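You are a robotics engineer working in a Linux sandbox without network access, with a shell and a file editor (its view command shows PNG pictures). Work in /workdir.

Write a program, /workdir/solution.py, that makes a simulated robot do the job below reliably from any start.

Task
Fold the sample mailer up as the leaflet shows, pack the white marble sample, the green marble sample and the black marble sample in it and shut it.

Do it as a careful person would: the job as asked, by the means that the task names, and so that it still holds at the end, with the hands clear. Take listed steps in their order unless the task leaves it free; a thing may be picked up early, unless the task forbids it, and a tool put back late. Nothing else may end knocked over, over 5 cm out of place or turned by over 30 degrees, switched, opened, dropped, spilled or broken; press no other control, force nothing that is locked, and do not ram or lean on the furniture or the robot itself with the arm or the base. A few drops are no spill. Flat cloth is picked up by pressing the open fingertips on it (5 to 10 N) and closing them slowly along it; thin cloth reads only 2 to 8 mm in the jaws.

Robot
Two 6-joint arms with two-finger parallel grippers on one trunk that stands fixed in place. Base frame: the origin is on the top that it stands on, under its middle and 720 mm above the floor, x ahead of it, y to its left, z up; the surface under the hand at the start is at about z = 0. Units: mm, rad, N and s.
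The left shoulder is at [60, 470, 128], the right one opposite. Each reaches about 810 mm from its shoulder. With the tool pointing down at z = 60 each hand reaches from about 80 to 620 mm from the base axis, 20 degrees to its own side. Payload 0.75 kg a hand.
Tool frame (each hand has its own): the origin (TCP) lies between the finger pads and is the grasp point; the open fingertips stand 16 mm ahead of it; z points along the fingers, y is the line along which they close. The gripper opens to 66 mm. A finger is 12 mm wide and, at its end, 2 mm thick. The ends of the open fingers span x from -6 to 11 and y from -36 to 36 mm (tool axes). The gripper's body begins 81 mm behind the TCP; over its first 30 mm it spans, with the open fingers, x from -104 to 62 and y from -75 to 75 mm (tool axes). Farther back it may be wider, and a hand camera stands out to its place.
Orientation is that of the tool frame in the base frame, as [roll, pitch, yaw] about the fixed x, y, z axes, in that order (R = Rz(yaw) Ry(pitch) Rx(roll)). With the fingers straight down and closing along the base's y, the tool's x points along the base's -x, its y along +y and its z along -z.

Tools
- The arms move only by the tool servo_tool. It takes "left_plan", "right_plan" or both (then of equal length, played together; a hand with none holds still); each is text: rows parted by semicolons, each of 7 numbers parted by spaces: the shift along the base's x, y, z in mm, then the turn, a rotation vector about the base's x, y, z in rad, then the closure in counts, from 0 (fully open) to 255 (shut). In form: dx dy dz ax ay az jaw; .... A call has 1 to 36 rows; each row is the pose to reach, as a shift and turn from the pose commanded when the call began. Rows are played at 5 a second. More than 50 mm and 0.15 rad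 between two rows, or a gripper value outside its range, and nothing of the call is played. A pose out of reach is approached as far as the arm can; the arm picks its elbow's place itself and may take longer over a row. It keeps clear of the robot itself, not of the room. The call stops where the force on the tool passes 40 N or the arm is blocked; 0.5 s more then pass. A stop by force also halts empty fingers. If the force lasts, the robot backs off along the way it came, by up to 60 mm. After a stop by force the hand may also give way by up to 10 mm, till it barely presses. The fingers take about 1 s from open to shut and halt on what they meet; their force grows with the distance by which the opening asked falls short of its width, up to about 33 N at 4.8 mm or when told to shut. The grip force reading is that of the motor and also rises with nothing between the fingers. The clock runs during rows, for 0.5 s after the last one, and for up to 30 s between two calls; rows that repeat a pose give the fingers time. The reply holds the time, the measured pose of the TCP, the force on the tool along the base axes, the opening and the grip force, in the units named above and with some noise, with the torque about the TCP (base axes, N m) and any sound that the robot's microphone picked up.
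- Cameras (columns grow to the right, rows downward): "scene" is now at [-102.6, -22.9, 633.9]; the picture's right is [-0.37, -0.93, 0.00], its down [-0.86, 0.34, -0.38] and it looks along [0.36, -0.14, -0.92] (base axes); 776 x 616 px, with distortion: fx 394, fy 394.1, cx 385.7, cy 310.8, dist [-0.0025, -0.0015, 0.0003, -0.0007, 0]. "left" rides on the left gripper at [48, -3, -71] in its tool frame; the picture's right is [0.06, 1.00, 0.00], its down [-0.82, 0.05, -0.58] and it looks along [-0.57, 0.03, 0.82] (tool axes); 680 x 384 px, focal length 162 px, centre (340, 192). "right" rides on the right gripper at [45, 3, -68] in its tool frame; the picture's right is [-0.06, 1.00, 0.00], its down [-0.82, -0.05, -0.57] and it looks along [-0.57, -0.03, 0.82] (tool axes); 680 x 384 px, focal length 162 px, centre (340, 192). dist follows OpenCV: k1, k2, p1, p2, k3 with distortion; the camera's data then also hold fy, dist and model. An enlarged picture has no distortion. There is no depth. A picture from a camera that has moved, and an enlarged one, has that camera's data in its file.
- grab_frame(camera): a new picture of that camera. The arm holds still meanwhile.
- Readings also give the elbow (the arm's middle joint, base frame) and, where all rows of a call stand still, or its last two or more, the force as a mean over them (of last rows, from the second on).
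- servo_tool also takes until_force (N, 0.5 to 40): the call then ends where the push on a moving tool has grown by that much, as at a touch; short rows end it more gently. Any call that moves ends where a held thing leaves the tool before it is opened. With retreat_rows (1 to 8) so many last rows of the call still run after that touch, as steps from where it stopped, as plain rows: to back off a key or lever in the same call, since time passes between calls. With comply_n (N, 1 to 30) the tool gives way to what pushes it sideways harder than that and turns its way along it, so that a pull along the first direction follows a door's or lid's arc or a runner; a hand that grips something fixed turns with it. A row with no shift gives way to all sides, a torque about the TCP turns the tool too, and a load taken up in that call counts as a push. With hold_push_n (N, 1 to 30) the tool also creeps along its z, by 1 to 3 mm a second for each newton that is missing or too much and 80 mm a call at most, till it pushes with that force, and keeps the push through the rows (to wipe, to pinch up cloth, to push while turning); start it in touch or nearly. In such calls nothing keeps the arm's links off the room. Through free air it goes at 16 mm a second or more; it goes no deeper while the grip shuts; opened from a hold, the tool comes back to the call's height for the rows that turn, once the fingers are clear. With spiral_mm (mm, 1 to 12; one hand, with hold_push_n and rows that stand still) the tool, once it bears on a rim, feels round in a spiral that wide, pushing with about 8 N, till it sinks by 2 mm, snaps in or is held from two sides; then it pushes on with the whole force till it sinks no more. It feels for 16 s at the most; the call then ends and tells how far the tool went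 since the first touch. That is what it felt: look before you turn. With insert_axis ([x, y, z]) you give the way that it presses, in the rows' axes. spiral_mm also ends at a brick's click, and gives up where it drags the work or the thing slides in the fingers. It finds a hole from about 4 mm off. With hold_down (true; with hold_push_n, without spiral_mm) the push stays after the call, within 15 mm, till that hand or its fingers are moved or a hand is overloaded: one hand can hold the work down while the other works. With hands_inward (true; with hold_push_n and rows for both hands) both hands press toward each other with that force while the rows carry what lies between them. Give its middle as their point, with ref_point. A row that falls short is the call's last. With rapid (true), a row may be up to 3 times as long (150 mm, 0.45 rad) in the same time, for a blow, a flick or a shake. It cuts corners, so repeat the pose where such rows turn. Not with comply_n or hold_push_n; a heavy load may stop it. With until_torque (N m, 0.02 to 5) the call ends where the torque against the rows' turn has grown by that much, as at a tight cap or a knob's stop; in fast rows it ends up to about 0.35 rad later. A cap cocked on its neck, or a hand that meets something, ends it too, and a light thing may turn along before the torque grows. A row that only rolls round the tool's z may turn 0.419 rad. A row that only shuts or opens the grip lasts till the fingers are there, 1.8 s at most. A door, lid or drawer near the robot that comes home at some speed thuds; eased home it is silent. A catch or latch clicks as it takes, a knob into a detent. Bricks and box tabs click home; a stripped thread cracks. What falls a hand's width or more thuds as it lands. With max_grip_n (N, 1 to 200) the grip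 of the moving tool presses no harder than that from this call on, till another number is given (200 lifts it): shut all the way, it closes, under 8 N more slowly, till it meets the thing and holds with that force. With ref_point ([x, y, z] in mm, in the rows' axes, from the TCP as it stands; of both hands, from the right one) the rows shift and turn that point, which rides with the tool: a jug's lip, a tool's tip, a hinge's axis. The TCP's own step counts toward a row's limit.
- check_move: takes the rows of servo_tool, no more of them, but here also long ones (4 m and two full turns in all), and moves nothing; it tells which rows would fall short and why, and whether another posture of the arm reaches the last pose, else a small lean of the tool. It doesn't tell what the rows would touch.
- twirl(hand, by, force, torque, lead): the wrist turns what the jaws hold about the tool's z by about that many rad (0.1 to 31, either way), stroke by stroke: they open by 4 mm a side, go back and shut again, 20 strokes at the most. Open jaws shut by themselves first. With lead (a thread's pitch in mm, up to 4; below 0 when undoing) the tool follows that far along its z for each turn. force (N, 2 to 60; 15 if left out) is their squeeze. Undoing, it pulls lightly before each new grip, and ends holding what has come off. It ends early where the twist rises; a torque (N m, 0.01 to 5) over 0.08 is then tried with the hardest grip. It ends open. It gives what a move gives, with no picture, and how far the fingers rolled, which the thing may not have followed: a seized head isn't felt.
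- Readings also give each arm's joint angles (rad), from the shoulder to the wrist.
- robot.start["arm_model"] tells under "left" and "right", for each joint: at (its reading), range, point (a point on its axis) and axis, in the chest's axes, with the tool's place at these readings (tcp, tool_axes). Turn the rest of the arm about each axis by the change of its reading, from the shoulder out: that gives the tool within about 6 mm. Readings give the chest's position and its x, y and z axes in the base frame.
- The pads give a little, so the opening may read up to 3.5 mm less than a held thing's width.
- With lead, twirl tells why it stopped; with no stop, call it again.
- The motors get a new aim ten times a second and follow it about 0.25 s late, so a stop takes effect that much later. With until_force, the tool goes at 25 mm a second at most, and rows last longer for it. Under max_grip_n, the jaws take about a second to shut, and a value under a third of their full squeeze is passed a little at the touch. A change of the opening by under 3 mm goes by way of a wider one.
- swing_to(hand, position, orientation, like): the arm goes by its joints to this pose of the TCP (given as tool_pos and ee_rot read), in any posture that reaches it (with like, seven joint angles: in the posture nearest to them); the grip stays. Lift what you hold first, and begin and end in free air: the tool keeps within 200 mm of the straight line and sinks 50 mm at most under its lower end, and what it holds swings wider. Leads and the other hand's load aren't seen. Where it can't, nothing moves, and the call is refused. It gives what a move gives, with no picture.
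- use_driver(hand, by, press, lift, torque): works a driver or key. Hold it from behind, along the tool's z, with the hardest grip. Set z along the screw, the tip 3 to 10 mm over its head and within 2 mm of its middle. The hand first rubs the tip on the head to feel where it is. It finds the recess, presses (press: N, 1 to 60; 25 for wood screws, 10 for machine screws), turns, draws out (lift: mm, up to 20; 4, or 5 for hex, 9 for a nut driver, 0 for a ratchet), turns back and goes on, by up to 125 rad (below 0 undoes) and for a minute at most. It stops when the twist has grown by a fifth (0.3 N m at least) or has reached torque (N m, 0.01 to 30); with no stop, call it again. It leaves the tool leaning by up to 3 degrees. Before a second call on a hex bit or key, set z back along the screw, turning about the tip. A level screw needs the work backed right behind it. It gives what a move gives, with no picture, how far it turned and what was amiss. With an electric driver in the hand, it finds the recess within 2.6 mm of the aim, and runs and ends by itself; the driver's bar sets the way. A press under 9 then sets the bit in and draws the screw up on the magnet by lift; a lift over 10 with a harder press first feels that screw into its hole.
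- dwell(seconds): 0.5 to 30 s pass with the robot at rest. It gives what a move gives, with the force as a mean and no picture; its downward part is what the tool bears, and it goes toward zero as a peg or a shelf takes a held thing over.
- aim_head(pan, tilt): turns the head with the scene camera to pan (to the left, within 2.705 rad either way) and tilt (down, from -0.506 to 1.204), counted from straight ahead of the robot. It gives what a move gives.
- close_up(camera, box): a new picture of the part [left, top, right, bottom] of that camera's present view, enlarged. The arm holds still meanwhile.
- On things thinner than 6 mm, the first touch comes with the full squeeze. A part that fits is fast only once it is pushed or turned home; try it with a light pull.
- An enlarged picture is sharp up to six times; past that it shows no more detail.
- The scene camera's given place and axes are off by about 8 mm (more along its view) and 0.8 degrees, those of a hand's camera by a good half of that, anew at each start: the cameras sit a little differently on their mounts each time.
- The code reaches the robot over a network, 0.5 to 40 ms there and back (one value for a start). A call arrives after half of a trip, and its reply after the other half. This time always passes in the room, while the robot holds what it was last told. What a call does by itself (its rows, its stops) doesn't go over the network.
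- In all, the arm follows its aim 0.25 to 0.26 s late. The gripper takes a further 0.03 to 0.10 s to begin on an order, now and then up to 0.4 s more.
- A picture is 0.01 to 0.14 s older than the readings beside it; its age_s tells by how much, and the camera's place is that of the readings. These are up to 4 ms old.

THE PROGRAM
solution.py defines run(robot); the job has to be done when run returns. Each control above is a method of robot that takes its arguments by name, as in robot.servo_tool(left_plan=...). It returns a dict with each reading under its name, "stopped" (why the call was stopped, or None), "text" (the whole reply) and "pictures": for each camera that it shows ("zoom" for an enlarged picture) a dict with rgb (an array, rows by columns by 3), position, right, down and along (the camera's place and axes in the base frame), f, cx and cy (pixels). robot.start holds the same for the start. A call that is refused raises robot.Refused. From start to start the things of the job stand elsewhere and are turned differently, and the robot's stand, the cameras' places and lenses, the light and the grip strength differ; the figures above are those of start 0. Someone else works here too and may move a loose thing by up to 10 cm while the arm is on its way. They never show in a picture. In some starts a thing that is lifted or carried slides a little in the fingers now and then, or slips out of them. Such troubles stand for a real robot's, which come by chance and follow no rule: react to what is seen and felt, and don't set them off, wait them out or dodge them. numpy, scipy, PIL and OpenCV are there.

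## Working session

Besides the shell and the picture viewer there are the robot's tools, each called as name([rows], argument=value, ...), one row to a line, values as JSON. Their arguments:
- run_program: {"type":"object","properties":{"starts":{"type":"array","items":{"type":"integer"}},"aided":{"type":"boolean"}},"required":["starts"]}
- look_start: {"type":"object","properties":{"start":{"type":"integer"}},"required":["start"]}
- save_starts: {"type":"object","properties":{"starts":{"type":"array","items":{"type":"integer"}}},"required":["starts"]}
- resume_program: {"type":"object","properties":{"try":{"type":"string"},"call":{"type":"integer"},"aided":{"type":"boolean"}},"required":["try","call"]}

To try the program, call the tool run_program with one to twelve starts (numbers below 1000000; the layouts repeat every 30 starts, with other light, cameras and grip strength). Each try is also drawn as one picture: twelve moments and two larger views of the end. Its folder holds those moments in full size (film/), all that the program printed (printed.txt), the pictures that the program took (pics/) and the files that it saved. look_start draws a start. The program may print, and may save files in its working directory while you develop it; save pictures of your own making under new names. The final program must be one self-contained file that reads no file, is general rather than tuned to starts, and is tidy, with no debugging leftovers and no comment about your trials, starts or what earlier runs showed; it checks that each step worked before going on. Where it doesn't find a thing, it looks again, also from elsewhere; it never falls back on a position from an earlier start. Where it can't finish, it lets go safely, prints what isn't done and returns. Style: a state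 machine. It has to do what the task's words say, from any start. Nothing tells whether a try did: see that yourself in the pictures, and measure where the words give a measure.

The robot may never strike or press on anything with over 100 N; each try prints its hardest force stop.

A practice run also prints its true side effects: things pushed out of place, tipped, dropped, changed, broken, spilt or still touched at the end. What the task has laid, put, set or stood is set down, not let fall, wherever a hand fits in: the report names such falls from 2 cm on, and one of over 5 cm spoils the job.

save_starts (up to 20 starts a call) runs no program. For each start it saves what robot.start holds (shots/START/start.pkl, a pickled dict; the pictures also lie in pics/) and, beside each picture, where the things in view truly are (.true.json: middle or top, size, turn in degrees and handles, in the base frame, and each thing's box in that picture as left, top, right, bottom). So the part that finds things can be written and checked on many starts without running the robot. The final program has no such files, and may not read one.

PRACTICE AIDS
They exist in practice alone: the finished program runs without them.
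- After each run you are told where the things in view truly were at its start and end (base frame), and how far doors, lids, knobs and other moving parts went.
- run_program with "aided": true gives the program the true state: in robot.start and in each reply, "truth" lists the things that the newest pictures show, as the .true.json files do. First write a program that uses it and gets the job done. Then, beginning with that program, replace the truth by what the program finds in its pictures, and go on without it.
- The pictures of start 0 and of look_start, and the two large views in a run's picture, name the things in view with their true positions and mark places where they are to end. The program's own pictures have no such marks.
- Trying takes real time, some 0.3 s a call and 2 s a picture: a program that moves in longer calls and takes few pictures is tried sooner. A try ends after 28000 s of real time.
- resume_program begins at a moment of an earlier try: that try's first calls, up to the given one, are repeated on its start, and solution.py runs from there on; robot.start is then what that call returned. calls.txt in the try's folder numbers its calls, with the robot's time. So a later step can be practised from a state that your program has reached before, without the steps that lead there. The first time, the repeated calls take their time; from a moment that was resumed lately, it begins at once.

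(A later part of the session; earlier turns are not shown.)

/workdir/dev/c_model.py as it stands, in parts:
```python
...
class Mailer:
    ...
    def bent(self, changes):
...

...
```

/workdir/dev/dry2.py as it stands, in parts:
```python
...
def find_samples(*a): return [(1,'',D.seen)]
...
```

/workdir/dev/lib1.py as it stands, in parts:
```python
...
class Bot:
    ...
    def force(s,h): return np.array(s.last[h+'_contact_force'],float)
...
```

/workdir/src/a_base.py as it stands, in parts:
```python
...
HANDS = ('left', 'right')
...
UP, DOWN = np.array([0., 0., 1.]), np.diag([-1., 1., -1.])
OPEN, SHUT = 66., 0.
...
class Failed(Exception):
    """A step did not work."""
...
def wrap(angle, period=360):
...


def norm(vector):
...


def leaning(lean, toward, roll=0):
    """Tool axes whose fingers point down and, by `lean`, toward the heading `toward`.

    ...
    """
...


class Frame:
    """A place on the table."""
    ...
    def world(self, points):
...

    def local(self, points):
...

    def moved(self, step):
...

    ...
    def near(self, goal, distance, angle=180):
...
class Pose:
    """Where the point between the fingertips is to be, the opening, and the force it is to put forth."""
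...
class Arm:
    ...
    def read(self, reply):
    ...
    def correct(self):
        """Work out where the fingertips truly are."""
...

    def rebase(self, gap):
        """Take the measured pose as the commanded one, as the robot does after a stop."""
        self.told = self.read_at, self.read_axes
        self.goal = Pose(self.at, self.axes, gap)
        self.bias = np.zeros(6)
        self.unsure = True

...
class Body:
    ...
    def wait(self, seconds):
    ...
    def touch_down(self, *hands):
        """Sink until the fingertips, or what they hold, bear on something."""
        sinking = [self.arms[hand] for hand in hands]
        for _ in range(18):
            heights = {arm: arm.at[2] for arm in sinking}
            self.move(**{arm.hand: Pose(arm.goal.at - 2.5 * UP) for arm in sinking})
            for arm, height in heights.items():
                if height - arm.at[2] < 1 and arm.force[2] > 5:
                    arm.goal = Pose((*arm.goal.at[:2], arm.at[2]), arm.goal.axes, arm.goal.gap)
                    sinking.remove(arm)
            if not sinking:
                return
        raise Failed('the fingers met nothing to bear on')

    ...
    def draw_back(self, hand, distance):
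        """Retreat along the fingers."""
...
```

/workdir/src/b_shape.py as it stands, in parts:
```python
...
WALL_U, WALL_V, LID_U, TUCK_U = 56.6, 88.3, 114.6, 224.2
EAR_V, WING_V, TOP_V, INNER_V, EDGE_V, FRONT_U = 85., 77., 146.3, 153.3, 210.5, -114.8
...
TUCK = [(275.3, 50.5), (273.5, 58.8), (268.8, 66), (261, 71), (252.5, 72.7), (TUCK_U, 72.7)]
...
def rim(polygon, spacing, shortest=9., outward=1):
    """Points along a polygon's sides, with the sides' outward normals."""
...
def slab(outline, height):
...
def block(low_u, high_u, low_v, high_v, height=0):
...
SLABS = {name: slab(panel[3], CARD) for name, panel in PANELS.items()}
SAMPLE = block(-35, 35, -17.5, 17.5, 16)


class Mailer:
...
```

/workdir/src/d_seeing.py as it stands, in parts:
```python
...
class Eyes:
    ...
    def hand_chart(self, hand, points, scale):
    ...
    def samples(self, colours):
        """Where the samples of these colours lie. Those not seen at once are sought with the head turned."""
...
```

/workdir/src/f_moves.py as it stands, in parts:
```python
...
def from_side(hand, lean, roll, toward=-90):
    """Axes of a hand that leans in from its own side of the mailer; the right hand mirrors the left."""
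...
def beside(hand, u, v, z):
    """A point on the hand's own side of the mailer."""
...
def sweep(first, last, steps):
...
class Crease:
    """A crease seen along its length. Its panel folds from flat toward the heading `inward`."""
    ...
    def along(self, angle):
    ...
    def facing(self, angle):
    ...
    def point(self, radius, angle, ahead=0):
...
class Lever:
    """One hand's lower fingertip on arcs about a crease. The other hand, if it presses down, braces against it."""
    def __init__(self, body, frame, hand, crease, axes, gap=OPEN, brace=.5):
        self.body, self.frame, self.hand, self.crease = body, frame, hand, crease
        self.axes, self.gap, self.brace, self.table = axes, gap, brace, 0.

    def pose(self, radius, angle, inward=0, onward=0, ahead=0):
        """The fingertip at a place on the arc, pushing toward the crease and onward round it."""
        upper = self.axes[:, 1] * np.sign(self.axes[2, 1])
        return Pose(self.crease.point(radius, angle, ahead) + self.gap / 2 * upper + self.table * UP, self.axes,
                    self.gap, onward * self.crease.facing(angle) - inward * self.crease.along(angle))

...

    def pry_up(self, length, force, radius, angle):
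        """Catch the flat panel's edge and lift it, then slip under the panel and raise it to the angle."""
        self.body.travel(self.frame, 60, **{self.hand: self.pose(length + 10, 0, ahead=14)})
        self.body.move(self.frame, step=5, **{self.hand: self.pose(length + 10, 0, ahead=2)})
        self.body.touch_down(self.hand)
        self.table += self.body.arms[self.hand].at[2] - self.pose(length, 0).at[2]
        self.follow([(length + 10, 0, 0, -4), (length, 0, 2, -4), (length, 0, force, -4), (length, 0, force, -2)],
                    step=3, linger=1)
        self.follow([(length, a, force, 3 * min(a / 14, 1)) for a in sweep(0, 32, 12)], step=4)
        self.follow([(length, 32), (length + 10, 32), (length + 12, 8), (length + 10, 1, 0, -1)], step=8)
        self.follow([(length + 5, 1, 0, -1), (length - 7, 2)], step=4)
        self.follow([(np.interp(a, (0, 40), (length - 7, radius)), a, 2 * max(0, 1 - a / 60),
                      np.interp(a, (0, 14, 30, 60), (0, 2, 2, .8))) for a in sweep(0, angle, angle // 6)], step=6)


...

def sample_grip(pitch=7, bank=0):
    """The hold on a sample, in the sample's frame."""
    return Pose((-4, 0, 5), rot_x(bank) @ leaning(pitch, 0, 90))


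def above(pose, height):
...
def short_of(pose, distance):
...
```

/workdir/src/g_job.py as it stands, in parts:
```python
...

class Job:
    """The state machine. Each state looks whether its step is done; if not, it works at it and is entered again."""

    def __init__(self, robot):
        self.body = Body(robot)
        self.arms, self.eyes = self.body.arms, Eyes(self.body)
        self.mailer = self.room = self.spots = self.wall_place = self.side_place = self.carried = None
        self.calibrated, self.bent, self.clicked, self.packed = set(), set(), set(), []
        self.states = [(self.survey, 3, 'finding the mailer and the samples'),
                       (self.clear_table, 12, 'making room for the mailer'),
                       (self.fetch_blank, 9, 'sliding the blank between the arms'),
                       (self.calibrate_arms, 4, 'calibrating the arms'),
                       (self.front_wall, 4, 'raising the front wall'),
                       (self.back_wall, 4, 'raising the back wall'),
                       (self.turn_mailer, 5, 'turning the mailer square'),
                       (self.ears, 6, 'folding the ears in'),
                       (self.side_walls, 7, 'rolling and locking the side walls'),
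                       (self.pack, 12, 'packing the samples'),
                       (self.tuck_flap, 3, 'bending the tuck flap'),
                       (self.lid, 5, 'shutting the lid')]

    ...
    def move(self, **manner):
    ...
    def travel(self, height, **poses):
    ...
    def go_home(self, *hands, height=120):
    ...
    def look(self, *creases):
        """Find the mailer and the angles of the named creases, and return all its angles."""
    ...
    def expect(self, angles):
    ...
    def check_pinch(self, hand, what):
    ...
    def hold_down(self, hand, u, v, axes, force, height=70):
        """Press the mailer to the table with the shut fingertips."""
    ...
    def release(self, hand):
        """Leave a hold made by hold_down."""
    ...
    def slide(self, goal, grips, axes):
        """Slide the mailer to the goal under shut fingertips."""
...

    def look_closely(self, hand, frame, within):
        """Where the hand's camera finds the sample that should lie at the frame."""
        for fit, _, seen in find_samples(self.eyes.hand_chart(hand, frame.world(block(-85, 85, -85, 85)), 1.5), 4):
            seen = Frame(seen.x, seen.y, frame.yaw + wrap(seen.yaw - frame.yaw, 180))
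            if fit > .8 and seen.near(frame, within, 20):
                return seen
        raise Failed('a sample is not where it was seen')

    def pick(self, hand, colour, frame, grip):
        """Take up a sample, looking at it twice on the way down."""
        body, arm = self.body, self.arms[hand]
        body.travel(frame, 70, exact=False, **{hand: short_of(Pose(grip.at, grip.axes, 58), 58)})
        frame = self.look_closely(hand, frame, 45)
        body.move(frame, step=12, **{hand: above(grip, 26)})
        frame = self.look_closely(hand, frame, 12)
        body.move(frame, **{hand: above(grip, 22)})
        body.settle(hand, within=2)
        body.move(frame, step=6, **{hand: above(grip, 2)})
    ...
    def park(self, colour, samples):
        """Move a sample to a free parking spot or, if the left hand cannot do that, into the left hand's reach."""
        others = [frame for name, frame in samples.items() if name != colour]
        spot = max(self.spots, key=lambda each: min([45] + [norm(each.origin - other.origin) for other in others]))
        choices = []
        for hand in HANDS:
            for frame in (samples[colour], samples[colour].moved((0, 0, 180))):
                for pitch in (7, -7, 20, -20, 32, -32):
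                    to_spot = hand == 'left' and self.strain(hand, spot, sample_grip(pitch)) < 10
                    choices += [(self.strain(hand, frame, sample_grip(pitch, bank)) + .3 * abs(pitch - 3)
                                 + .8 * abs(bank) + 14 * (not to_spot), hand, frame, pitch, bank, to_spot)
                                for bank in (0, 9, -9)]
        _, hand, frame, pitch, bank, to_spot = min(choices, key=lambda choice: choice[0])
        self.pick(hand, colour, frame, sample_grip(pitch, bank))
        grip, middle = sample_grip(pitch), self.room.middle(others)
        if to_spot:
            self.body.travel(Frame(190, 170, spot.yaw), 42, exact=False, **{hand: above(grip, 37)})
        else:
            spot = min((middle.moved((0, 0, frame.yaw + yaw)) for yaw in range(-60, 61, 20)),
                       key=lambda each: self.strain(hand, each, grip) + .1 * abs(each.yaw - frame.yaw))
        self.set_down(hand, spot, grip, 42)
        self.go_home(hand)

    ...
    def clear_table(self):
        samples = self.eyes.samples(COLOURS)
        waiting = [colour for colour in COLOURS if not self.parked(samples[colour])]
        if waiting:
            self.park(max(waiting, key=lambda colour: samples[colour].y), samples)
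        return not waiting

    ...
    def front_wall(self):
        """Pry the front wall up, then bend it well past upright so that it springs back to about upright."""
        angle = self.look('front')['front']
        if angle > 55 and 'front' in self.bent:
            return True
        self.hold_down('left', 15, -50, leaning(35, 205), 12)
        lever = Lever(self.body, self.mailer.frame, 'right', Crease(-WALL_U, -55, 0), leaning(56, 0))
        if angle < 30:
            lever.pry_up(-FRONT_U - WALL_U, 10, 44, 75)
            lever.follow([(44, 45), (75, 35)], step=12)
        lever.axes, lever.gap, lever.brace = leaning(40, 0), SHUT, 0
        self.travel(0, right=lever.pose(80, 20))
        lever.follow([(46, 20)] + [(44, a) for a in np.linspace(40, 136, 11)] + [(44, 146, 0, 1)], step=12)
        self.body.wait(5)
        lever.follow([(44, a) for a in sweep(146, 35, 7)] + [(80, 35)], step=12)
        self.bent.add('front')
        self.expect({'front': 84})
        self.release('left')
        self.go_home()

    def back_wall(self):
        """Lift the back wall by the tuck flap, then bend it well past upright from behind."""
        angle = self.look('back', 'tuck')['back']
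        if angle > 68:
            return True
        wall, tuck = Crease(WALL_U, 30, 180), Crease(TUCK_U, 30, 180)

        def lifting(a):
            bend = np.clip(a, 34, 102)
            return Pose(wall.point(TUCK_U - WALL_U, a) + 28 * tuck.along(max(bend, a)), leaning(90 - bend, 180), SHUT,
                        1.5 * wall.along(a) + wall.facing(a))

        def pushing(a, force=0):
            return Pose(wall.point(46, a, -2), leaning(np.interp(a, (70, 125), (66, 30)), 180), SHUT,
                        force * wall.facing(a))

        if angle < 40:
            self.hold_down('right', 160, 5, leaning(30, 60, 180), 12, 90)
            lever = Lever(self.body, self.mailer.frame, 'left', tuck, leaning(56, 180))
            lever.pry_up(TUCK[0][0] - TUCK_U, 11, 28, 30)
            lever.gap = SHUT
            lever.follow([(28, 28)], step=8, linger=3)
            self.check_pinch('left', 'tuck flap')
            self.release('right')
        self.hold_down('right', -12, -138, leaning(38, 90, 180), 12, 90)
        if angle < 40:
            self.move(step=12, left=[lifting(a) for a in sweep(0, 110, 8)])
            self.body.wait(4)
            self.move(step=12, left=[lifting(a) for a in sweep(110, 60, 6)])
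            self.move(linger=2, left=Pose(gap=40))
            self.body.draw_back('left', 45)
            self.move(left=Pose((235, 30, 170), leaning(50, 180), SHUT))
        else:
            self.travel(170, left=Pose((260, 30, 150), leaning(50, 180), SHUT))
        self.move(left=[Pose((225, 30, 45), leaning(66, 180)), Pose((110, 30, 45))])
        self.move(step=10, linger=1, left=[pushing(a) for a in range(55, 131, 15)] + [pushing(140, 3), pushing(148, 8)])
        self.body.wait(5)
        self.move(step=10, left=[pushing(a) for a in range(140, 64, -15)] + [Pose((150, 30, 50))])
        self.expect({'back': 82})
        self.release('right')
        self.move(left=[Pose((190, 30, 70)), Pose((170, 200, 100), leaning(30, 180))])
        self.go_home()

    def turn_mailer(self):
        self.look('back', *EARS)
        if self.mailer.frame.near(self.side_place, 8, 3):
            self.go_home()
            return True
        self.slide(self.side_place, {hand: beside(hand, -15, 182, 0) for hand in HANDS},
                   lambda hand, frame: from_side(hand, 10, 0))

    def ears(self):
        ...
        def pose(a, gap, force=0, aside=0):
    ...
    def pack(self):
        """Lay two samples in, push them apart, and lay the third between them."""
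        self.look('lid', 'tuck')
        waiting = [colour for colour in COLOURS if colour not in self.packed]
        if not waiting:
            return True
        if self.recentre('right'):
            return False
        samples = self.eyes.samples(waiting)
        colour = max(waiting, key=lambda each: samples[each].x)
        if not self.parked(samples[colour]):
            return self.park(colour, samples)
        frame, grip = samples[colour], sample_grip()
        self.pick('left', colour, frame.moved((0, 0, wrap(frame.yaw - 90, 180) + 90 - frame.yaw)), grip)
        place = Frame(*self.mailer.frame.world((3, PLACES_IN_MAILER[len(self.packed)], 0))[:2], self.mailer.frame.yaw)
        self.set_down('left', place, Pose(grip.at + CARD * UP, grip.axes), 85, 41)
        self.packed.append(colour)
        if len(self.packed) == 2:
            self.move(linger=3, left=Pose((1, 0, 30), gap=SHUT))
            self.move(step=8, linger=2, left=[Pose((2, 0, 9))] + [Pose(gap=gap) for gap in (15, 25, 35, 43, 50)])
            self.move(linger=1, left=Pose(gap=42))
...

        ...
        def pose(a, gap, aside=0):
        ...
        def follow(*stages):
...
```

```bash
cd /workdir; for a in "61 236 250" "71 182 195" "72 236 247" "69 182 200"; do set -- $a; echo == $1; dev/T 056_start$1 $2 $3 200 | cut -d' ' -f1,3- | grep -E 'front_wall:1395' | sed 's/front_wall:1395//' | tail -6; done; for s in 61 71 72 69 60 70; do dev/L 056_start$s 0 2000 200 | grep -E ' cal .* 9 ' ; done
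```

```text
== 61
#244  | r [-106.3 -55 42.9] e[1.8 -1.6 -0.8] F[2 0 -2] g65.6
#245  | r [-106.3 -55 42.9] e[0.2 -0.8 0.2] F[1 -1 -2] g65.6
#246  | r [-106.3 -55 30.9] e[0.5 2.3 -0.1] F[0 0 2] g65.6
#247  | r [-106.3 -55 28.4] e[-0.1 1.2 -0] F[-1 1 3] g65.5
#248  | r [-106.3 -55 25.9] e[-0.4 1.4 2.3] F[-9 -6 11] g65.2
#249  | l [16 -47.9 4.6] e[0 0 0] F[2 1 4] g0.1 | r [-97.3 -52.3 28.5] e[0 0 0] F[1 -0 1] g65.2
== 71
#189  | r [-106.3 -55 42.9] e[0.1 0.6 0.3] F[-1 1 1] g65.7
#190  | r [-106.3 -55 30.9] e[0.7 1.3 -0.4] F[-0 0 1] g65.7
#191  | r [-106.3 -55 28.4] e[0.9 0.9 0] F[0 -0 0] g65.7
#192  | r [-106.3 -55 25.9] e[0.4 0.5 1] F[0 0 3] g65.4
#193  | r [-106.3 -55 23.4] e[0.3 0.6 3.3] F[-8 -2 11] g64.9
#194  | l [15.1 -50.2 5.9] e[0 0 0] F[0 1 1] g0.0 | r [-97.8 -51.9 26.8] e[0 0 0] F[1 0 2] g66.0
== 72
#242  | r [-106.3 -55 42.9] e[-0.6 0.7 -0.3] F[-0 1 2] g66.0
#243  | r [-106.3 -55 30.9] e[0.4 0.4 0.3] F[-0 1 1] g66.0
#244  | r [-106.3 -55 28.4] e[0.1 0.5 0] F[-2 -0 4] g65.4
#245  | r [-106.3 -55 25.9] e[-0 0.5 2.3] F[-5 -4 8] g65.5
#246  | l [15.9 -47 5.5] e[0 0 0] F[-1 1 2] g0.0 | r [-100 -51.5 28.2] e[0 0 0] F[1 0 0] g66.0
== 69
#187  | r [-106.3 -55 25.9] e[0 0.7 2] F[-6 -2 8] g65.8
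#188  | l [15 -50 4.8] e[0.6 0.2 -0.1] F[5 1 18] g0.0 | r [-96.3 -55 27.9] e[1.2 0.9 -0.1] F[-12 -3 5] g65.8
#189  | l [15 -50 4.8] e[0.7 0.1 -0.1] F[9 5 20] g0.0 | r [-87.5 -55 58.7] e[0.1 0.5 -2.2] F[-8 1 -3] g65.8
#190  | l [15 -50 4.8] e[0.7 0.1 -0.2] F[1 3 19] g0.0 | r [-106.3 -55 29.1] e[-1 -0.3 -1] F[-1 1 2] g65.8
#191  | l [15 -50 4.8] e[0.7 0.2 -0.3] F[1 -2 19] g0.0 | r [-89.3 -55 29.7] e[-0.4 0.6 0] F[-2 -2 1] g65.8
#192  | l [15 -50 4.8] e[1.3 0.3 -0.3] F[2 1 19] g0.0 | r [-49.5 -55 70.4] e[-5.5 3.3 -4.7] F[-7 -2 1] g65.8
#215 t300 cal left 9 miss 0.27 [ -9.4 -4.7 7.4 -11.3 8.7 0.3] [ -4.3 -11.2 0.4]
#234 t337 cal right 9 miss 0.51 [ 1.7 -3. 4.1 32.6 -10.6 19.6] [ 3.5 -11.1 -0.5]
#159 t213 cal left 9 miss 0.35 [ -1.7 -6.5 0.5 26.4 -7.4 -18.7] [-7.9 -5.4 0.9]
#178 t250 cal right 9 miss 0.58 [ -7.8 -4.2 -4.2 42.6 20. -17.5] [ -5.3 -11.6 -1.7]
#215 t296 cal left 9 miss 0.58 [ 6.6 -2. -12.5 14.5 45.5 26.6] [ 17.9 -10.2 -0.3]
#234 t334 cal right 9 miss 0.47 [ -3.7 1.9 -2.1 1. -11.2 -34. ] [ 4.4 -12.2 -0.5]
#156 t216 cal left 9 miss 0.42 [ -8.2 -1.9 6.3 -4.2 4.4 -38.3] [ 6.3 -10.1 1.2]
#175 t253 cal right 9 miss 0.30 [ -0.1 5.4 -2.9 22.8 -41. -31.4] [ 3.3 -12.5 -0.7]
#176 t241 cal left 9 miss 0.43 [ 0.4 2.6 -3.6 -2.9 20.5 -54.5] [-1.5 4. 0.2]
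#195 t278 cal right 9 miss 0.39 [-2.9 2.2 2.5 11.5 15.7 46.8] [-1.7 2.4 -0.8]
#191 t256 cal left 9 miss 0.43 [-21.3 -11. 6.2 40.1 20.4 -30. ] [-1.1 4. 0. ]
#210 t293 cal right 9 miss 0.50 [20.5 3.1 -3. -8.6 0.7 8.8] [ 3.6 1. -0.5]
```

```bash
cd /workdir; dev/L 056_start61 249 420 150 | grep -v STATE | head -24; dev/L 056_start60 440 530 150; dev/L 056_start70 470 580 150
```

```text
/workdir/runs/056_start61
#249 t362 !! front_wall:1395 stopped in row 8 (right hand): force at 40 N 
#260 t378 look (199.1 -3.7 38.7) bare 69 f=3
#260 t378 true (200 4 38) 
#294 t441 look (199.9 -2.8 39) bare 0 f=77
#294 t441 true (200 5 38) 
#295 t441 look (200 -2 38.9) bare 0 b=-1 t=3
#295 t441 true (200 5 38) 
#343 t531 look (184.1 -20.8 49.8) bare 75 b=51 t=4
#343 t531 true (184 -14 49) l=1 rfe=-6 tf=3
#364 t571 look (181.9 -37.9 58.9) bare 470 b=52 t=-0
#364 t571 true (181 -32 58) l=1 rfe=-6 tf=2
#385 t612 look (170.7 -62.2 70.4) bare 452 b=54 t=1
#385 t612 true (170 -56 70) l=1 rfe=-6 tf=2
#404 t651 look (169.9 -62.9 71.3) bare 366 b=84 t=-0
#404 t651 true (168 -59 71) fw=82 rfe=-6 rwt=1
#405 t651 look (169.1 -63.9 71.4) bare 27 b=83 lfe=29 lbe=-1 rfe=-5 rbe=-5
#405 t651 true (168 -59 71) fw=82 rfe=-6 rwt=1
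#406 t656 !! slide:1246<turn_mailer:1455 left hand out of reach, approached as far as the arm can: row 11 (row 11: the arm would meet the robot's body
#417 t670 look (169.3 -64 71.4) bare 25 b=83 lfe=28 lbe=-1 rfe=-5 rbe=-5
#417 t670 true (168 -59 71) fw=82 rfe=-6 tf=2
#418 t674 !! slide:1246<turn_mailer:1455 left hand out of reach, approached as far as the arm can: row 11 (row 11: the arm would meet the robot's body
#419 t675 !! let_go:1205 left hand out of reach, approached as far as the arm can: row 1 (row 1: the arm would meet the robot's body; short by 11 mm a
/workdir/runs/056_start60
#460 t794 STATE side_walls cpu 34
#461 t794 look (181.4 -0.3 1.1) bare 19 b=80 lo=-4 lt=12 li=-6 ro=47 rt=44 ri=62
#461 t794 true (185 -4 1) lbe=78
#471 t816 STATE side_walls cpu 35
#472 t816 look (218.6 -0.9 -1.2) bare 123 b=76 lo=-1 lt=6 li=-6 ro=48 rt=39 ri=64
#472 t816 true (223 -4 -1) lfe=74
#480 t832 look (217.1 -0.5 -1.1) bare 86 b=88 ro=45
#480 t832 true (221 -4 -1) bw=87 fw=78 l=2 lbe=78 lfe=74 rbe=84 riw=72
#493 t860 !! lock_side:1588<side_walls:1508 stopped in row 6 (right hand): force at 40 N 
#504 t879 STATE side_walls cpu 37
#505 t879 look (217.8 6.2 -1.6) bare 23 b=81 lo=-3 lt=6 li=-3 ro=53 rt=37 ri=44
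#505 t879 true (222 3 -2) lfe=74
#510 t892 look (216.6 7.4 -1.5) bare 131 b=88 ro=49
#510 t892 true (221 4 -2) bw=88 fw=78 l=2 lbe=78 lfe=74 rbe=84 riw=24
#514 t904 !! roll_side:1581<side_walls:1505 stopped in row 5 (right hand): force at 40 N 
#525 t924 STATE side_walls cpu 39
#526 t924 look (219.4 25.1 -3.1) bare 52 b=-2 lo=-1 lt=-0 li=2 ro=56 rt=30 ri=52
#526 t924 true (224 23 -3) lbe=78 lfe=74
/workdir/runs/056_start70
#486 t818 STATE side_walls cpu 37
#487 t818 look (219.4 -3.2 0.6) bare 27 b=81 lo=-3 lt=3 li=-1 ro=47 rt=54 ri=57
#487 t818 true (221 -7 0) rwt=37
#494 t832 look (219.3 -2.8 0.8) bare 30 b=88 ro=45
#494 t832 true (221 -7 0) bw=87 fw=78 l=2 lbe=67 lfe=73 rbe=84 riw=72 tf=1
#505 t858 !! lock_side:1588<side_walls:1508 stopped in row 8 (right hand): force at 40 N 
#516 t877 STATE side_walls cpu 39
#517 t877 look (220.3 2.4 0.9) bare 31 b=83 lo=-2 lt=1 li=-4 ro=52 rt=45 ri=41
#517 t877 true (223 -2 0) 
#522 t890 look (219.8 2.5 1.2) bare 23 b=88 ro=50
#522 t890 true (222 -2 0) bw=87 fw=78 l=2 lbe=67 lfe=73 rbe=84 riw=29
#568 t974 !! side_walls:1510 heard: thud
#569 t975 STATE side_walls cpu 42
#570 t975 look (200.9 13.1 -0) bare 22467 b=119 lo=100 lt=0 li=-2 ro=97 rt=80 ri=104
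#570 t975 true (274 -447 179) bw=81 fw=78 lbe=67 lfe=73 rbe=76 rfe=83 riw=106 row=19 rwt=-2
#572 t975 look (379.8 -602.5 -112.5) bare 808 b=17 lo=63 lt=15 li=-2 ro=11 rt=75 ri=-1
#572 t975 true (274 -447 179) bw=81 fw=78 lbe=67 lfe=73 rbe=76 rfe=83 riw=106 row=19 rwt=-2
#578 t989 FAILED check_pinch:1229<grip_front_wall:1528<recentre:1516<side_walls:1493 the left hand has no hold on the front wall
```

```bash
cd /workdir; dev/T 056_start61 316 342 190 | cut -d' ' -f1,3- | sed 's/back_wall://' | tail -22; dev/T 056_start69 244 262 190 | cut -d' ' -f1,3- | sed 's/back_wall://' | grep -E '144[0-9]'
```

```text
#319 release:1241<1430 | r [152.5 -8 34.8] e[2.7 -2.6 0.2] F[5 1 -1] g0.2
#320 hold_down:1233<1431 | r [-12 -138 15] e[1.4 -5.5 -3.7] F[0 -1 1] g0.2
#321 hold_down:1233<1431 | r [-12 -138 15] e[-1.8 2.1 -1.3] F[2 -0 -1] g0.2
#322 hold_down:1233<1431 | r [-12 -138 15] e[1 0.5 0.5] F[1 1 -1] g0.2
#323 hold_down:1234<1431 | r [-12 -138 6] e[-1.2 1.1 1.7] F[1 1 1] g0.2
#324 hold_down:1235<1431 | r [-12 -138 3.5] e[-1.1 1 1] F[0 1 1] g0.2
#325 hold_down:1235<1431 | r [-12 -138 1] e[-1 1.1 2.4] F[-0 -0 2] g0.2
#326 hold_down:1235<1431 | r [-12 -138 -1.5] e[-0.8 1.1 4.7] F[-4 -2 7] g0.2
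#327 hold_down:1236<1431 | r [-12 -138 3.2] e[-1.6 0.6 -0.3] F[6 3 8] g0.2
#328 1433 | l [35.3 30 195.9] e[6.6 -10.2 13] F[2 -1 7] g2.1
#329 1433 | l [-10.3 30 185.3] e[3 -11.6 16.4] F[1 -3 10] g2.1
#331 1435 | l [154.4 30 170.9] e[6.4 -7 6] F[2 1 3] g1.9
#332 1436 | l [154.4 30 170.9] e[2.9 -5.4 0.3] F[-0 0 2] g39.9
#333 1437 | l [176.9 30 209.9] e[1.6 -4.7 1.8] F[-1 3 -0] g39.9
#334 1438 | l [235 30 170] e[2.2 -5.4 3.1] F[-1 4 -1] g0.3
#335 1441 | l [110 30 45] e[1.3 -4.6 3.1] F[2 -3 -2] g0.3
#336 1442 | l [18.6 30 27.6] e[1.2 1.4 -7.7] F[3 -1 2] g0.3
#338 1444 | l [150 30 50] e[2.3 -5.3 0.3] F[-1 5 1] g0.3
#339 release:1240<1446 | r [-12 -138 9.2] e[0.1 1.1 1.8] F[0 -2 -2] g0.2
#340 release:1241<1446 | r [-12 -156.5 32.8] e[-1 2.4 2.7] F[1 0 -1] g0.2
#341 1447 | l [170 200 100] e[0.6 -3.8 2.5] F[1 -3 1] g0.3
#342 1448 | l [275.9 293.9 200] e[1.3 -3.5 0.8] F[0 -0 -1] g0.3 | r [-200.4 -375.5 230] e[-0.4 -0 1.7] F[-0 0 -2] g0.2
#247 1441 | l [110 30 45] e[-0.9 -2.3 -0.5] F[1 -4 -1] g0.0
#248 1442 | l [18.6 30 27.6] e[0.3 3.9 -8] F[4 -0 3] g0.0
#250 1444 | l [150 30 50] e[0 -0.8 -0.2] F[-2 3 1] g0.0
#251 release:1240<1446 | r [-12 -138 7.5] e[-0.2 1.6 -0] F[-1 -0 -1] g0.0
#252 release:1241<1446 | r [-12 -156.5 31.1] e[0.5 1.7 -0.5] F[0 -1 -2] g0.0
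#253 1447 | l [170 200 100] e[-0.3 -3.2 0.7] F[1 -2 -0] g0.0
#254 1448 | l [257.1 308.4 200] e[0.6 -1.2 1.2] F[-0 -1 -3] g0.0 | r [-185.9 -383.4 230] e[-1.3 2.7 0.6] F[-1 1 -2] g0.0
```

```bash
cd /workdir; for s in 60 64 65 69 70 71; do dev/L 056_start$s 0 2000 200 | grep -A2 -E 'STATE (back_wall|front_wall)' | grep look | cut -d' ' -f4- | sed 's/bare [0-9]*//' | tr '\n' '|'; echo; done; grep -n "" dev/dry2.py | sed -n 1,200p | cut -c1-210 | head -75
```

```text
(201.2 -10.5 35.3)  f=1|(212.8 -5.7 32.9)  f=84|(213 -5 32.9)  b=-1 t=1|(186.1 -28 45.4)  b=50 t=3|(191.4 -37.2 49.6)  b=110 t=32|
(208.5 -3.7 38.1)  f=4|(209 -4.5 38.5)  f=77|(209.1 -4.6 38.5)  b=-1 t=2|(207.7 -7.4 39.6)  b=82 t=1|
(184.8 -3.2 37.9)  f=3|(185.3 -2.7 38)  f=78|(185.5 -2.2 38)  b=-1 t=3|(171.5 -18.9 46.6)  b=51 t=4|(171.9 -16.7 46.3)  b=84 t=0|
(202.2 -1.7 36)  f=1|(203.6 -0.6 36.1)  f=81|(204.1 -0.7 36.1)  b=-1 t=3|(182.1 -18.1 46.2)  b=52 t=-0|(181.4 -18.4 46.2)  b=84 t=1|
(190.5 -3.4 37.4)  f=7|(199.8 1.9 36.1)  f=78|(200.2 1.8 36.1)  b=-1 t=3|(177.6 -17 45.2)  b=52 t=3|(177.6 -17.4 45)  b=82 t=2|
(189 -11.4 36.5)  f=3|(189.4 -7.5 36.6)  f=5|(190 -6.8 37)  f=88|(190.4 -6.4 37)  b=-1 t=3|(168.2 -24.5 46.5)  b=52 t=0|(168.4 -23.8 46.2)  b=83 t=1|
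1:"""usage: dry2.py [-v] [-to state] starts -- runs the final program on a kinematic stand-in and reports limits and clearances."""
2:import os,sys,pickle,json,glob
3:for f in sorted(glob.glob('/workdir/src/[a-g]_*.py')): exec(compile(open(f).read(),f,'exec'))
4:from scipy.spatial import cKDTree
5:np.set_printoptions(precision=1,suppress=True)
6:def cuboid(x,y,z,d=10):
7:    g=np.stack(np.meshgrid(*[np.linspace(a,b,2+int(abs(b-a)/d)) for a,b in(x,y,z)],indexing='ij'),-1)
8:    m=np.ones(g.shape[:3],bool); m[1:-1,1:-1,1:-1]=False; return g[m]
9:BODY=np.vstack([cuboid((-30,30),(-75,75),(-127,-97)),cuboid((30,62),(-20,20),(-125,-87)),cuboid((-104,-30),(-25,25),(-140,-97)),cuboid((-32,32),(-32,32),(-250,-127),16)])
10:def fingers(gap): return np.array([(x*(6+5*min(s,65)/65),k*(gap/2+y*(2+.5*min(s,65))),-s) for s in np.arange(0,97,8.) for x in(-1,1) for y in(0,1) for k in(-1,1)])
11:def cloud(a): return [a.at+P@a.axes.T for P in (fingers(a.goal.gap),BODY)]
12:def links(a):
13:    q=a.joints; axes,off=np.eye(3),np.zeros(3); pts=[]
14:    for p,s,x in zip(a.points,a.shafts,q-a.zero):
15:        pts.append(axes@p+off); st=turn(s*x); off=axes@(p-st@p)+off; axes=axes@st
16:    return np.linspace(pts[2],pts[4],12)
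17:class D: pass
18:def panels(m):
19:    out=[]
20:    for S in m.solids():
21:        T=S[1::2]; c=T.mean(0); E=np.vstack([np.linspace(a,b,2+int(norm(a-b)/10)) for a,b in zip(T,np.roll(T,-1,0))]); out.append(np.vstack([c+k*(E-c) for k in (1,.75,.5,.25)]))
22:    return out
23:def report(b,h,st):
24:    a=b.arms[h]; F,B=cloud(a); o=b.arms[OTHER[h]]; O=np.vstack(cloud(o)); A=np.vstack([F,B])
25:    d={'hand':cKDTree(O).query(A,distance_upper_bound=40)[0].min(),'pole':min(np.linalg.norm(A[:,:2],axis=1).min(),np.linalg.norm(links(a)[:,:2],axis=1).min()-30)-27,'table':B[:,2].min()+12,
26:       'arm':cKDTree(links(o)).query(np.vstack([A[::4],links(a)]))[0].min()-35}
27:    if D.leaf is not None:
28:        P=D.leaf.local(A); d['leaflet']=np.max([(-96+np.minimum(P[:,2],265)*.5-P[:,0])*.9,np.abs(P[:,1])-210,P[:,2]-265],0).min()+10
29:    if D.P is not None:
30:        x=cKDTree(B).query(D.P,distance_upper_bound=20)[0]
31:        if x.min()<15: d['body:'+D.names[x.argmin()]]=x.min()+13
32:    for k,v in d.items(): st[k]=min(st.get(k,1e9),v)
33:    st.setdefault('q',[]).append(a.joints.copy())
34:def play(s,rows,options):
35:    S={h:{} for h in rows}; D.P=None; D.calls+=1; n=len(next(iter(rows.values()))); D.t+=n*.2+.5
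36:    if D.job.mailer and D.panels:
37:        PP=panels(D.job.mailer); D.names=np.array(sum([[k]*len(p) for k,p in zip(PANELS,PP)],[])); P=np.vstack(PP); up=P[:,2]>8
38:        if up.any(): D.P,D.names=P[up],D.names[up]
39:    for k in range(n):
40:        for h in rows:
41:            a=s.arms[h]; p=rows[h][k]; q=a.joints_for(p,a.joints_for(a.goal.toward(p,.5),a.joints))
42:            a.joints=q; a.read_at,a.read_axes,_=a.forward(q); a.correct(); a.goal=p; a.gap=p.gap if p.gap>0 else 34; a.force=-p.push; a.unsure=False
43:            if norm(a.at-p.at)>1.5: S[h]['MISS']=max(norm(a.at-p.at),S[h].get('MISS',0))
44:        if k%2==0 or k==n-1:
45:            for h in rows: report(s,h,S[h])
46:    s.heard='click'
47:    for h,st in S.items():
48:        Q=np.array(st.pop('q')); a=s.arms[h]; m=np.minimum(Q-a.range[:,0],a.range[:,1]-Q).min(0)
49:        bad=['j%d lim %.2f'%(i+1,m[i]) for i in range(6) if m[i]<.12]+(['j5 %.2f'%np.abs(Q[:,4]).min()] if np.abs(Q[:,4]).min()<.15 else [])
50:        bad+=['%s %.0f'%kv for kv in st.items() if kv[1]<20 or kv[0]=='MISS']
51:        if bad or D.verbose:
52:            f=sys._getframe()
53:            while not f.f_code.co_filename.endswith('g_job.py') or f.f_code.co_name in('move','travel','go_home','follow','hold_down'): f=f.f_back
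54:            print('  ',D.state,f.f_code.co_name,f.f_lineno,h[0],a.at.round(),'q',Q[-1].round(1) if D.verbose else '',' '.join(bad))
55:def swing(s,h,p):
56:    a=s.arms[h]; a.joints=a.joints_for(p,a.posture(p)); a.read_at,a.read_axes,_=a.forward(a.joints); a.correct(); a.goal=Pose(p.at,p.axes,66)
57:def touch(s,*hs,**k): pass
58:Body.picture=lambda s,c:D.st['pictures']['scene']; Body.play=play; Body.swing=swing; Body.settle=lambda s,*h,**k:None; Body.call=lambda s,*a,**k:{}; Body.touch_down=touch
59:Eyes.samples=lambda s,cs:{c:D.S[c] for c in cs}; Eyes.hand_chart=lambda *a:None; Eyes.level=lambda s,b:b
60:Job.check_pinch=lambda *a:None; Job.check_hold=lambda *a:None
61:def look(s,*c):
62:    if s.room is None: s.mailer=Mailer(D.M)
63:    return s.mailer.angles
64:Job.look=look; _pick=Job.pick; _set=Job.set_down; _slide=Job.slide; _Room=Room.__init__
65:def pick(s,hand,colour,frame,grip):
66:    D.seen=frame; D.held=colour
67:    if D.info: print('   pick',hand,colour,frame.origin,'yaw %.0f'%frame.yaw,'z',grip.axes[:,2].round(2),'strain %.0f'%s.strain(hand,frame,grip))
68:    _pick(s,hand,colour,frame,grip)
69:def set_down(s,hand,frame,*a): D.S[D.held]=frame; _set(s,hand,frame,*a)
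70:def room(s,chart,solids,arms):
71:    _Room(s,chart,solids,arms)
72:    if D.st['left_tool_pos'][1]<200: s.distance[:]=100
73:Job.pick=pick; Job.set_down=set_down; Room.__init__=room
74:def find_samples(*a): return [(1,'',D.seen)]
75:def hand_view(*a): return None
```

```bash
cd /workdir; dev/T 056_start69 205 246 190 | cut -d' ' -f1,3- | sed 's/back_wall://' | grep -E '142[5-9]|143[0-7]' | grep -v hold_down | tail -17; dev/T 050_start29 0 400 190 | grep back_wall | cut -d' ' -f1,3- | sed 's/back_wall://' | grep -v hold_down | tail -24 | head -14
```

```text
#219 1426 | l [266.8 30 42.9] e[-0.7 -0.9 1] F[3 -5 -1] g66.0
#220 1426 | l [266.8 30 30.9] e[-0.6 -0.6 -0.5] F[-1 -0 1] g66.0
#221 1426 | l [266.8 30 28.4] e[-0.7 -0.8 1.3] F[-1 1 4] g65.5
#222 1426 | l [266.8 30 25.9] e[-0.5 -0.7 3.6] F[-0 3 8] g65.2
#223 1426 | l [256.8 30 29.5] e[-2.8 -1 0.5] F[12 -1 -1] g66.2 | r [160 5 1] e[1 0.3 -0.3] F[-6 1 13] g0.0
#224 1426 | l [249.1 30 56.6] e[-2 0.2 -2.7] F[12 -4 -1] g66.2 | r [160 5 1] e[0.1 0.6 -0.3] F[-7 -0 11] g0.0
#225 1426 | l [266.8 30 30.5] e[0.3 0.2 -1.1] F[1 -0 3] g65.5 | r [160 5 1] e[-0.1 0.5 -0.2] F[0 1 11] g0.0
#226 1426 | l [249.8 30 31] e[0.7 -1.9 0.5] F[3 -4 -2] g65.9 | r [160 5 1] e[0 0.5 -0.2] F[-1 0 10] g0.0
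#227 1426 | l [233.5 30 45.5] e[7.2 -1.4 0.1] F[8 -5 -2] g65.9 | r [160 5 1] e[-0.2 0.6 -0.2] F[-2 1 10] g0.0
#228 1428 | l [248.9 30 15.3] e[2.7 0.5 4.7] F[-2 8 7] g2.2 | r [160 5 1] e[-0.3 0.6 -0.3] F[1 1 12] g0.0
#229 release:1240<1430 | r [160 5 7] e[3.5 1.9 2.2] F[0 1 -2] g0.0
#230 release:1241<1430 | r [152.5 -8 32.9] e[4 -0.2 1.2] F[5 2 -0] g0.0
#240 1433 | l [35.3 30 195.9] e[2.3 -2.8 10.6] F[2 2 5] g1.7
#241 1433 | l [-10.3 30 185.3] e[-4.6 -3.9 11.2] F[0 1 6] g1.7
#243 1435 | l [154.4 30 170.9] e[3.8 -3.1 6.1] F[2 1 3] g1.7
#244 1436 | l [154.4 30 170.9] e[-0.4 -2.7 0.5] F[-1 0 0] g39.9
#245 1437 | l [176.9 30 209.9] e[0.3 -0.7 -0.6] F[-1 4 -2] g39.9
#239 1414 | l [266.8 30 30.9] e[-0.2 -2.6 2.2] F[1 2 5] g65.8
#240 1414 | l [266.8 30 32] e[-0.1 -2.5 1] F[1 -4 3] g65.4
#241 1414 | l [256.8 30 33] e[0.2 -1.6 0.2] F[16 -1 1] g65.9 | r [160 5 1.9] e[-0.9 -0.6 -0.2] F[-11 -1 20] g0.0
#242 1414 | l [249.1 30 60.1] e[1.4 -1.5 -1.3] F[14 -3 1] g65.9 | r [160 5 1.9] e[-0.9 -0.6 -0.2] F[-7 0 20] g0.0
#243 1414 | l [266.8 30 33] e[1 -0.9 -0.2] F[0 1 6] g65.6 | r [160 5 1.9] e[-0.9 -0.6 -0.2] F[-0 -0 20] g0.0
#244 1414 | l [249.8 30 33] e[0.9 -1.6 -0.1] F[3 -3 -1] g66.1 | r [160 5 1.9] e[-0.9 -0.6 -0.1] F[-3 -1 18] g0.0
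#245 1414 | l [233.5 30 49] e[6.1 -2.5 -0.3] F[5 -4 -4] g66.1 | r [160 5 1.9] e[-0.9 -0.6 -0.1] F[-4 -2 19] g0.0
#246 1416 | l [248.9 30 18.8] e[5.3 -2.2 4.6] F[-1 6 7] g1.8 | r [160 5 1.9] e[-0.9 -0.6 -0.2] F[-5 -2 20] g0.0
#247 release:1234<1418 | r [160 5 7.9] e[0.4 -1.5 3.1] F[3 2 -1] g0.0
#248 release:1235<1418 | r [152.5 -8 33.9] e[0.1 -1 1.6] F[5 2 -1] g0.0
#256 1421 | l [35.3 30 195.9] e[-0.2 -2.1 9.4] F[3 6 4] g1.8
#257 1421 | l [-10.3 30 185.3] e[-4 -1.2 7.6] F[2 5 3] g1.8
#259 1423 | l [154.4 30 170.9] e[5.8 -3.4 8.1] F[2 2 5] g1.7
#260 1424 | l [154.4 30 170.9] e[2 -3.5 0.7] F[-0 -0 1] g39.6
```

```bash
cd /workdir; python3 - <<'E'
def sub(p, *pairs):
    s=open(p).read()
    for a,b in pairs:
        assert s.count(a)==1,(p,a,s.count(a))
        s=s.replace(a,b)
    open(p,'w').write(s)
sub('src/a_base.py',
("""                if height - arm.at[2] < 1 and arm.force[2] > 5:
""","""                if arm.force[2] > np.interp(height - arm.at[2], (1, 2.5), (5, 16)):
"""),
("""    def rebase(self, gap):
""","""    def adopt(self, shift):
        \"\"\"Take the fingertips to be so far from where they were thought to be.\"\"\"
        self.shift = self.shift + shift
        self.goal = Pose(self.goal.at + shift, self.goal.axes, self.goal.gap)
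        self.correct()

    def rebase(self, gap):
"""))
sub('src/f_moves.py',
("self.axes, self.gap, self.brace, self.table = axes, gap, brace, 0.","self.axes, self.gap, self.brace, self.offset = axes, gap, brace, np.zeros(3)"),
("self.gap / 2 * upper + self.table * UP, self.axes,","self.gap / 2 * upper + self.offset, self.axes,"),
("""    def pry_up(self, length, force, radius, angle):
""","""    def correct(self, radius, direction):
        \"\"\"Shift the arcs along the direction, so that the fingertip now stands at this radius on the table.\"\"\"
        miss = self.frame.local(self.body.arms[self.hand].at) - self.pose(radius, 0).at
        self.offset = self.offset + (miss @ direction) * direction

    def pry_up(self, length, force, radius, angle):
"""),
("""        self.table += self.body.arms[self.hand].at[2] - self.pose(length, 0).at[2]
        self.follow([(length + 10, 0, 0, -4), (length, 0, 2, -4), (length, 0, force, -4), (length, 0, force, -2)],
                    step=3, linger=1)
""","""        self.correct(length, UP)
        self.follow([(length + 10, 0, 0, -2), (length - 2, 0, 0, -2)], step=3, linger=1)
        self.correct(length, self.crease.inward)
        self.follow([(length, 0, force / 2, -2), (length, 0, force, -1)], step=3, linger=1)
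"""),
("""def sample_grip(pitch=7, bank=0):
""","""def opening_for(frame, others):
    \"\"\"How wide the fingers may stand round the sample at the frame without meeting the other samples.\"\"\"
    points = [frame.local(point) for other in others for point in other.world(SAMPLE_RIM)]
    return float(np.clip(2 * (min([99] + [abs(v) for u, v, _ in points if abs(u) < 20]) - 11), 46, 58))


def sample_grip(pitch=7, bank=0):
"""))
sub('src/b_shape.py',("""SAMPLE = block(-35, 35, -17.5, 17.5, 16)
""","""SAMPLE = block(-35, 35, -17.5, 17.5, 16)
SAMPLE_RIM = slab(rim(SAMPLE[::2, :2], 4)[0], 0)[::2]
"""))
sub('src/g_job.py',
("""    def look_closely(self, hand, frame, within):
        \"\"\"Where the hand's camera finds the sample that should lie at the frame.\"\"\"
        for fit, _, seen in find_samples(self.eyes.hand_chart(hand, frame.world(block(-85, 85, -85, 85)), 1.5), 4):
            seen = Frame(seen.x, seen.y, frame.yaw + wrap(seen.yaw - frame.yaw, 180))
            if fit > .8 and seen.near(frame, within, 20):
                return seen
        raise Failed('a sample is not where it was seen')

    def pick(self, hand, colour, frame, grip):
        \"\"\"Take up a sample, looking at it twice on the way down.\"\"\"
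        body, arm = self.body, self.arms[hand]
        body.travel(frame, 70, exact=False, **{hand: short_of(Pose(grip.at, grip.axes, 58), 58)})
        frame = self.look_closely(hand, frame, 45)
        body.move(frame, step=12, **{hand: above(grip, 26)})
        frame = self.look_closely(hand, frame, 12)
        body.move(frame, **{hand: above(grip, 22)})
""","""    def look_closely(self, hand, colour, frame, within):
        \"\"\"Where the hand's camera finds the sample that should lie at the frame.\"\"\"
        for fit, found, seen in find_samples(self.eyes.hand_chart(hand, frame.world(block(-85, 85, -85, 85)), 1.5), 5):
            seen = Frame(seen.x, seen.y, frame.yaw + wrap(seen.yaw - frame.yaw, 180))
            if fit > (.62 if found == colour else .8) and seen.near(frame, within, 20):
                return seen
        raise Failed('the %s sample is not where it was seen' % colour)

    def pick(self, hand, colour, frame, grip, others):
        \"\"\"Take up a sample, looking at it twice on the way down.\"\"\"
        body, arm, first = self.body, self.arms[hand], frame
        body.travel(frame, 70, exact=False, **{hand: short_of(Pose(grip.at, grip.axes, opening_for(frame, others)), 58)})
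        frame = self.look_closely(hand, colour, frame, 45)
        body.move(frame, step=12, **{hand: above(grip, 26)})
        frame = self.look_closely(hand, colour, frame, 12)
        if hand not in self.calibrated:
            arm.adopt(first.origin - frame.origin)
            frame = Frame(first.x, first.y, frame.yaw)
        body.move(frame, **{hand: above(grip, 22)})
"""),
("self.pick(hand, colour, frame, sample_grip(pitch, bank))","self.pick(hand, colour, frame, sample_grip(pitch, bank), others)"),
("""        others = [frame for name, frame in samples.items() if name != colour]
        spot = max(""","""        others = all_but(samples, colour)
        spot = max("""),
("""            self.park(max(waiting, key=lambda colour: samples[colour].y), samples)
""","""            self.park(max(waiting, key=lambda colour: (opening_for(samples[colour], all_but(samples, colour)),
                                                       samples[colour].y)), samples)
"""),
("""        colour = max(waiting, key=lambda each: samples[each].x)
""","""        colour = max(waiting, key=lambda each: (opening_for(samples[each], all_but(samples, each)), samples[each].x))
"""),
("""        self.pick('left', colour, frame.moved((0, 0, wrap(frame.yaw - 90, 180) + 90 - frame.yaw)), grip)
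""","""        frame = Frame(frame.x, frame.y, 90 + wrap(frame.yaw - 90, 180))
        self.pick('left', colour, frame, grip, all_but(samples, colour))
"""),
("""class Job:
""","""def all_but(samples, colour):
    return [frame for name, frame in samples.items() if name != colour]


class Job:
"""),
("""        self.hold_down('left', 15, -50, leaning(35, 205), 12)
        lever = Lever(self.body, self.mailer.frame, 'right', Crease(-WALL_U, -55, 0), leaning(56, 0))
        if angle < 30:
            lever.pry_up(-FRONT_U - WALL_U, 10, 44, 75)
            lever.follow([(44, 45), (75, 35)], step=12)
        lever.axes, lever.gap, lever.brace = leaning(40, 0), SHUT, 0
        self.travel(0, right=lever.pose(80, 20))
        lever.follow([(46, 20)] + [(44, a) for a in np.linspace(40, 136, 11)] + [(44, 146, 0, 1)], step=12)
        self.body.wait(5)
        lever.follow([(44, a) for a in sweep(146, 35, 7)] + [(80, 35)], step=12)
        self.bent.add('front')
        self.expect({'front': 84})
        self.release('left')
""","""        self.hold_down('left', 20, -50, leaning(35, 205), 16)
        wall = Crease(-WALL_U, -55, 0)
        if angle < 22:
            lever = Lever(self.body, self.mailer.frame, 'right', wall, leaning(56, 0))
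            lever.pry_up(-FRONT_U - WALL_U, 10, 44, 84)
            lever.follow([(44, 60), (44, 40), (75, 35)], step=12)
            self.expect({'front': 44})
        else:
            lever = Lever(self.body, self.mailer.frame, 'right', wall, leaning(40, 0), SHUT, 0)
            self.travel(70, right=lever.pose(80, 12))
            lever.follow([(46, 12)] + [(44, a) for a in sweep(12, 150, 14)] + [(44, 159, 0, 2)], step=12)
            self.body.wait(5)
            lever.follow([(44, a) for a in sweep(159, 45, 8)] + [(80, 35)], step=12)
            self.bent.add('front')
            self.expect({'front': 88})
        self.release('left')
"""),
("(self.front_wall, 4,","(self.front_wall, 6,"),("(self.back_wall, 4,","(self.back_wall, 7,"),
)
s=open('src/g_job.py').read()
a=s.index("    def back_wall(self):"); b=s.index("    def turn_mailer(self):")
s=s[:a]+'''    def back_wall(self):
        """Lift the back wall by the tuck flap, then bend it well past upright from behind."""
        angle = self.look('back', 'tuck')['back']
        if angle > 68:
            return True
        if not self.mailer.frame.near(self.wall_place, 45, 16):
            return self.slide_by_sides(self.wall_place)
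        if angle < 35:
            self.lift_back_wall()
        else:
            self.bend_back_wall()
        self.go_home()

    def lift_back_wall(self):
        wall, tuck = Crease(WALL_U, 30, 180), Crease(TUCK_U, 30, 180)
        self.hold_down('right', 160, 5, leaning(30, 60, 180), 16, 90)
        lever = Lever(self.body, self.mailer.frame, 'left', tuck, leaning(56, 180))
        lever.pry_up(TUCK[0][0] - TUCK_U, 11, 28, 30)
        lever.gap = SHUT
        lever.follow([(28, 30)], step=8, linger=3)
        self.check_pinch('left', 'tuck flap')
        radius = norm((self.mailer.frame.local(self.arms['left'].at) - lever.offset - tuck.at)[::2]) + 3

        def lifting(a):
            bend = np.clip(a, 34, 102)
            return Pose(wall.point(TUCK_U - WALL_U, a) + radius * tuck.along(max(bend, a)) + lever.offset,
                        leaning(90 - bend, 180), SHUT, wall.facing(a))

        self.release('right')
        self.hold_down('right', -12, -138, leaning(38, 90, 180), 20, 90)
        self.move(step=12, left=[lifting(a) for a in sweep(0, 110, 8)])
        self.body.wait(2)
        self.move(step=12, left=[lifting(a) for a in sweep(110, 60, 6)])
        self.move(linger=2, left=Pose(gap=40))
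        self.body.draw_back('left', 45)
        self.move(left=Pose((230, 170, 190)))
        self.expect({'back': 52})
        self.release('right')

    def bend_back_wall(self):
        wall = Crease(WALL_U, 0, 180)

        def pushing(a, force=0):
            return Pose(wall.point(46, a, -2), leaning(np.interp(a, (70, 125), (66, 30)), 180), SHUT,
                        force * wall.facing(a))

        self.hold_down('right', -12, -138, leaning(38, 90, 180), 20, 90)
        self.travel(170, left=Pose((260, 0, 150), leaning(50, 180), SHUT))
        self.move(left=[Pose((225, 0, 45), leaning(66, 180)), Pose((130, 0, 35))])
        self.move(step=10, linger=1, left=[pushing(a) for a in range(40, 131, 15)] + [pushing(140, 3), pushing(148, 8)])
        self.body.wait(5)
        self.move(step=10, left=[pushing(a) for a in range(140, 64, -15)] + [Pose((150, 0, 50))])
        self.expect({'back': 82})
        self.release('right')
        self.move(left=[Pose((190, 30, 70)), Pose((170, 200, 100), leaning(30, 180))])

    def slide_by_sides(self, goal):
        """Slide the mailer by its two side flaps."""
        self.slide(goal, {hand: beside(hand, -15, 182, 0) for hand in HANDS}, lambda hand, frame: from_side(hand, 10, 0))
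        self.go_home()

'''+s[b:]
s=s.replace('''        if self.mailer.frame.near(self.side_place, 8, 3):
            self.go_home()
            return True
        self.slide(self.side_place, {hand: beside(hand, -15, 182, 0) for hand in HANDS},
                   lambda hand, frame: from_side(hand, 10, 0))
''','''        if self.mailer.frame.near(self.side_place, 8, 3):
            return True
        self.slide_by_sides(self.side_place)
''')
open('src/g_job.py','w').write(s)
E
sed -n 76,110p dev/dry2.py | cut -c1-220
```

```text
def place_camera(*a): return None,100
def sighting(*a): return 0
def calibrate(*a): return 0
def fit_mailer(c,m,*a): return m,0
args=sys.argv[1:]; D.verbose='-v' in args; D.info='-i' in args; D.panels='-p' in args; to=[a[3:] for a in args if a.startswith('to=')]
for n in [int(a) for a in args if a.isdigit()] or range(30):
    D.st=pickle.load(open(f'/workdir/shots/{n}/start.pkl','rb')); T=json.load(open(f'/workdir/shots/{n}/pics/000_scene.true.json')); T=T if isinstance(T,list) else T['things']
    F=lambda t,d=0:Frame(*t['centre'][:2],wrap(t['yaw']+d)); D.M=[F(t,90) for t in T if t['name']=='sample mailer'][0]; D.S=dict(zip(COLOURS,[F(t) for t in T if t['name']=='marble sample']))
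    D.leaf=([F(t,90) for t in T if t['name']=='leaflet' and t['centre'][1]<0]+[None])[0]; D.calls=D.t=0
    class R: start=D.st; Refused=KeyError
    j=D.job=Job(R); print('start',n)
    for state,tries,_ in j.states:
        D.state=state.__name__
        for k in range(tries+1):
            if state(): break
        else: print('NOT DONE',D.state); break
        if D.state in to: break
    if D.info: print('   calls',D.calls,'t',round(D.t))
```

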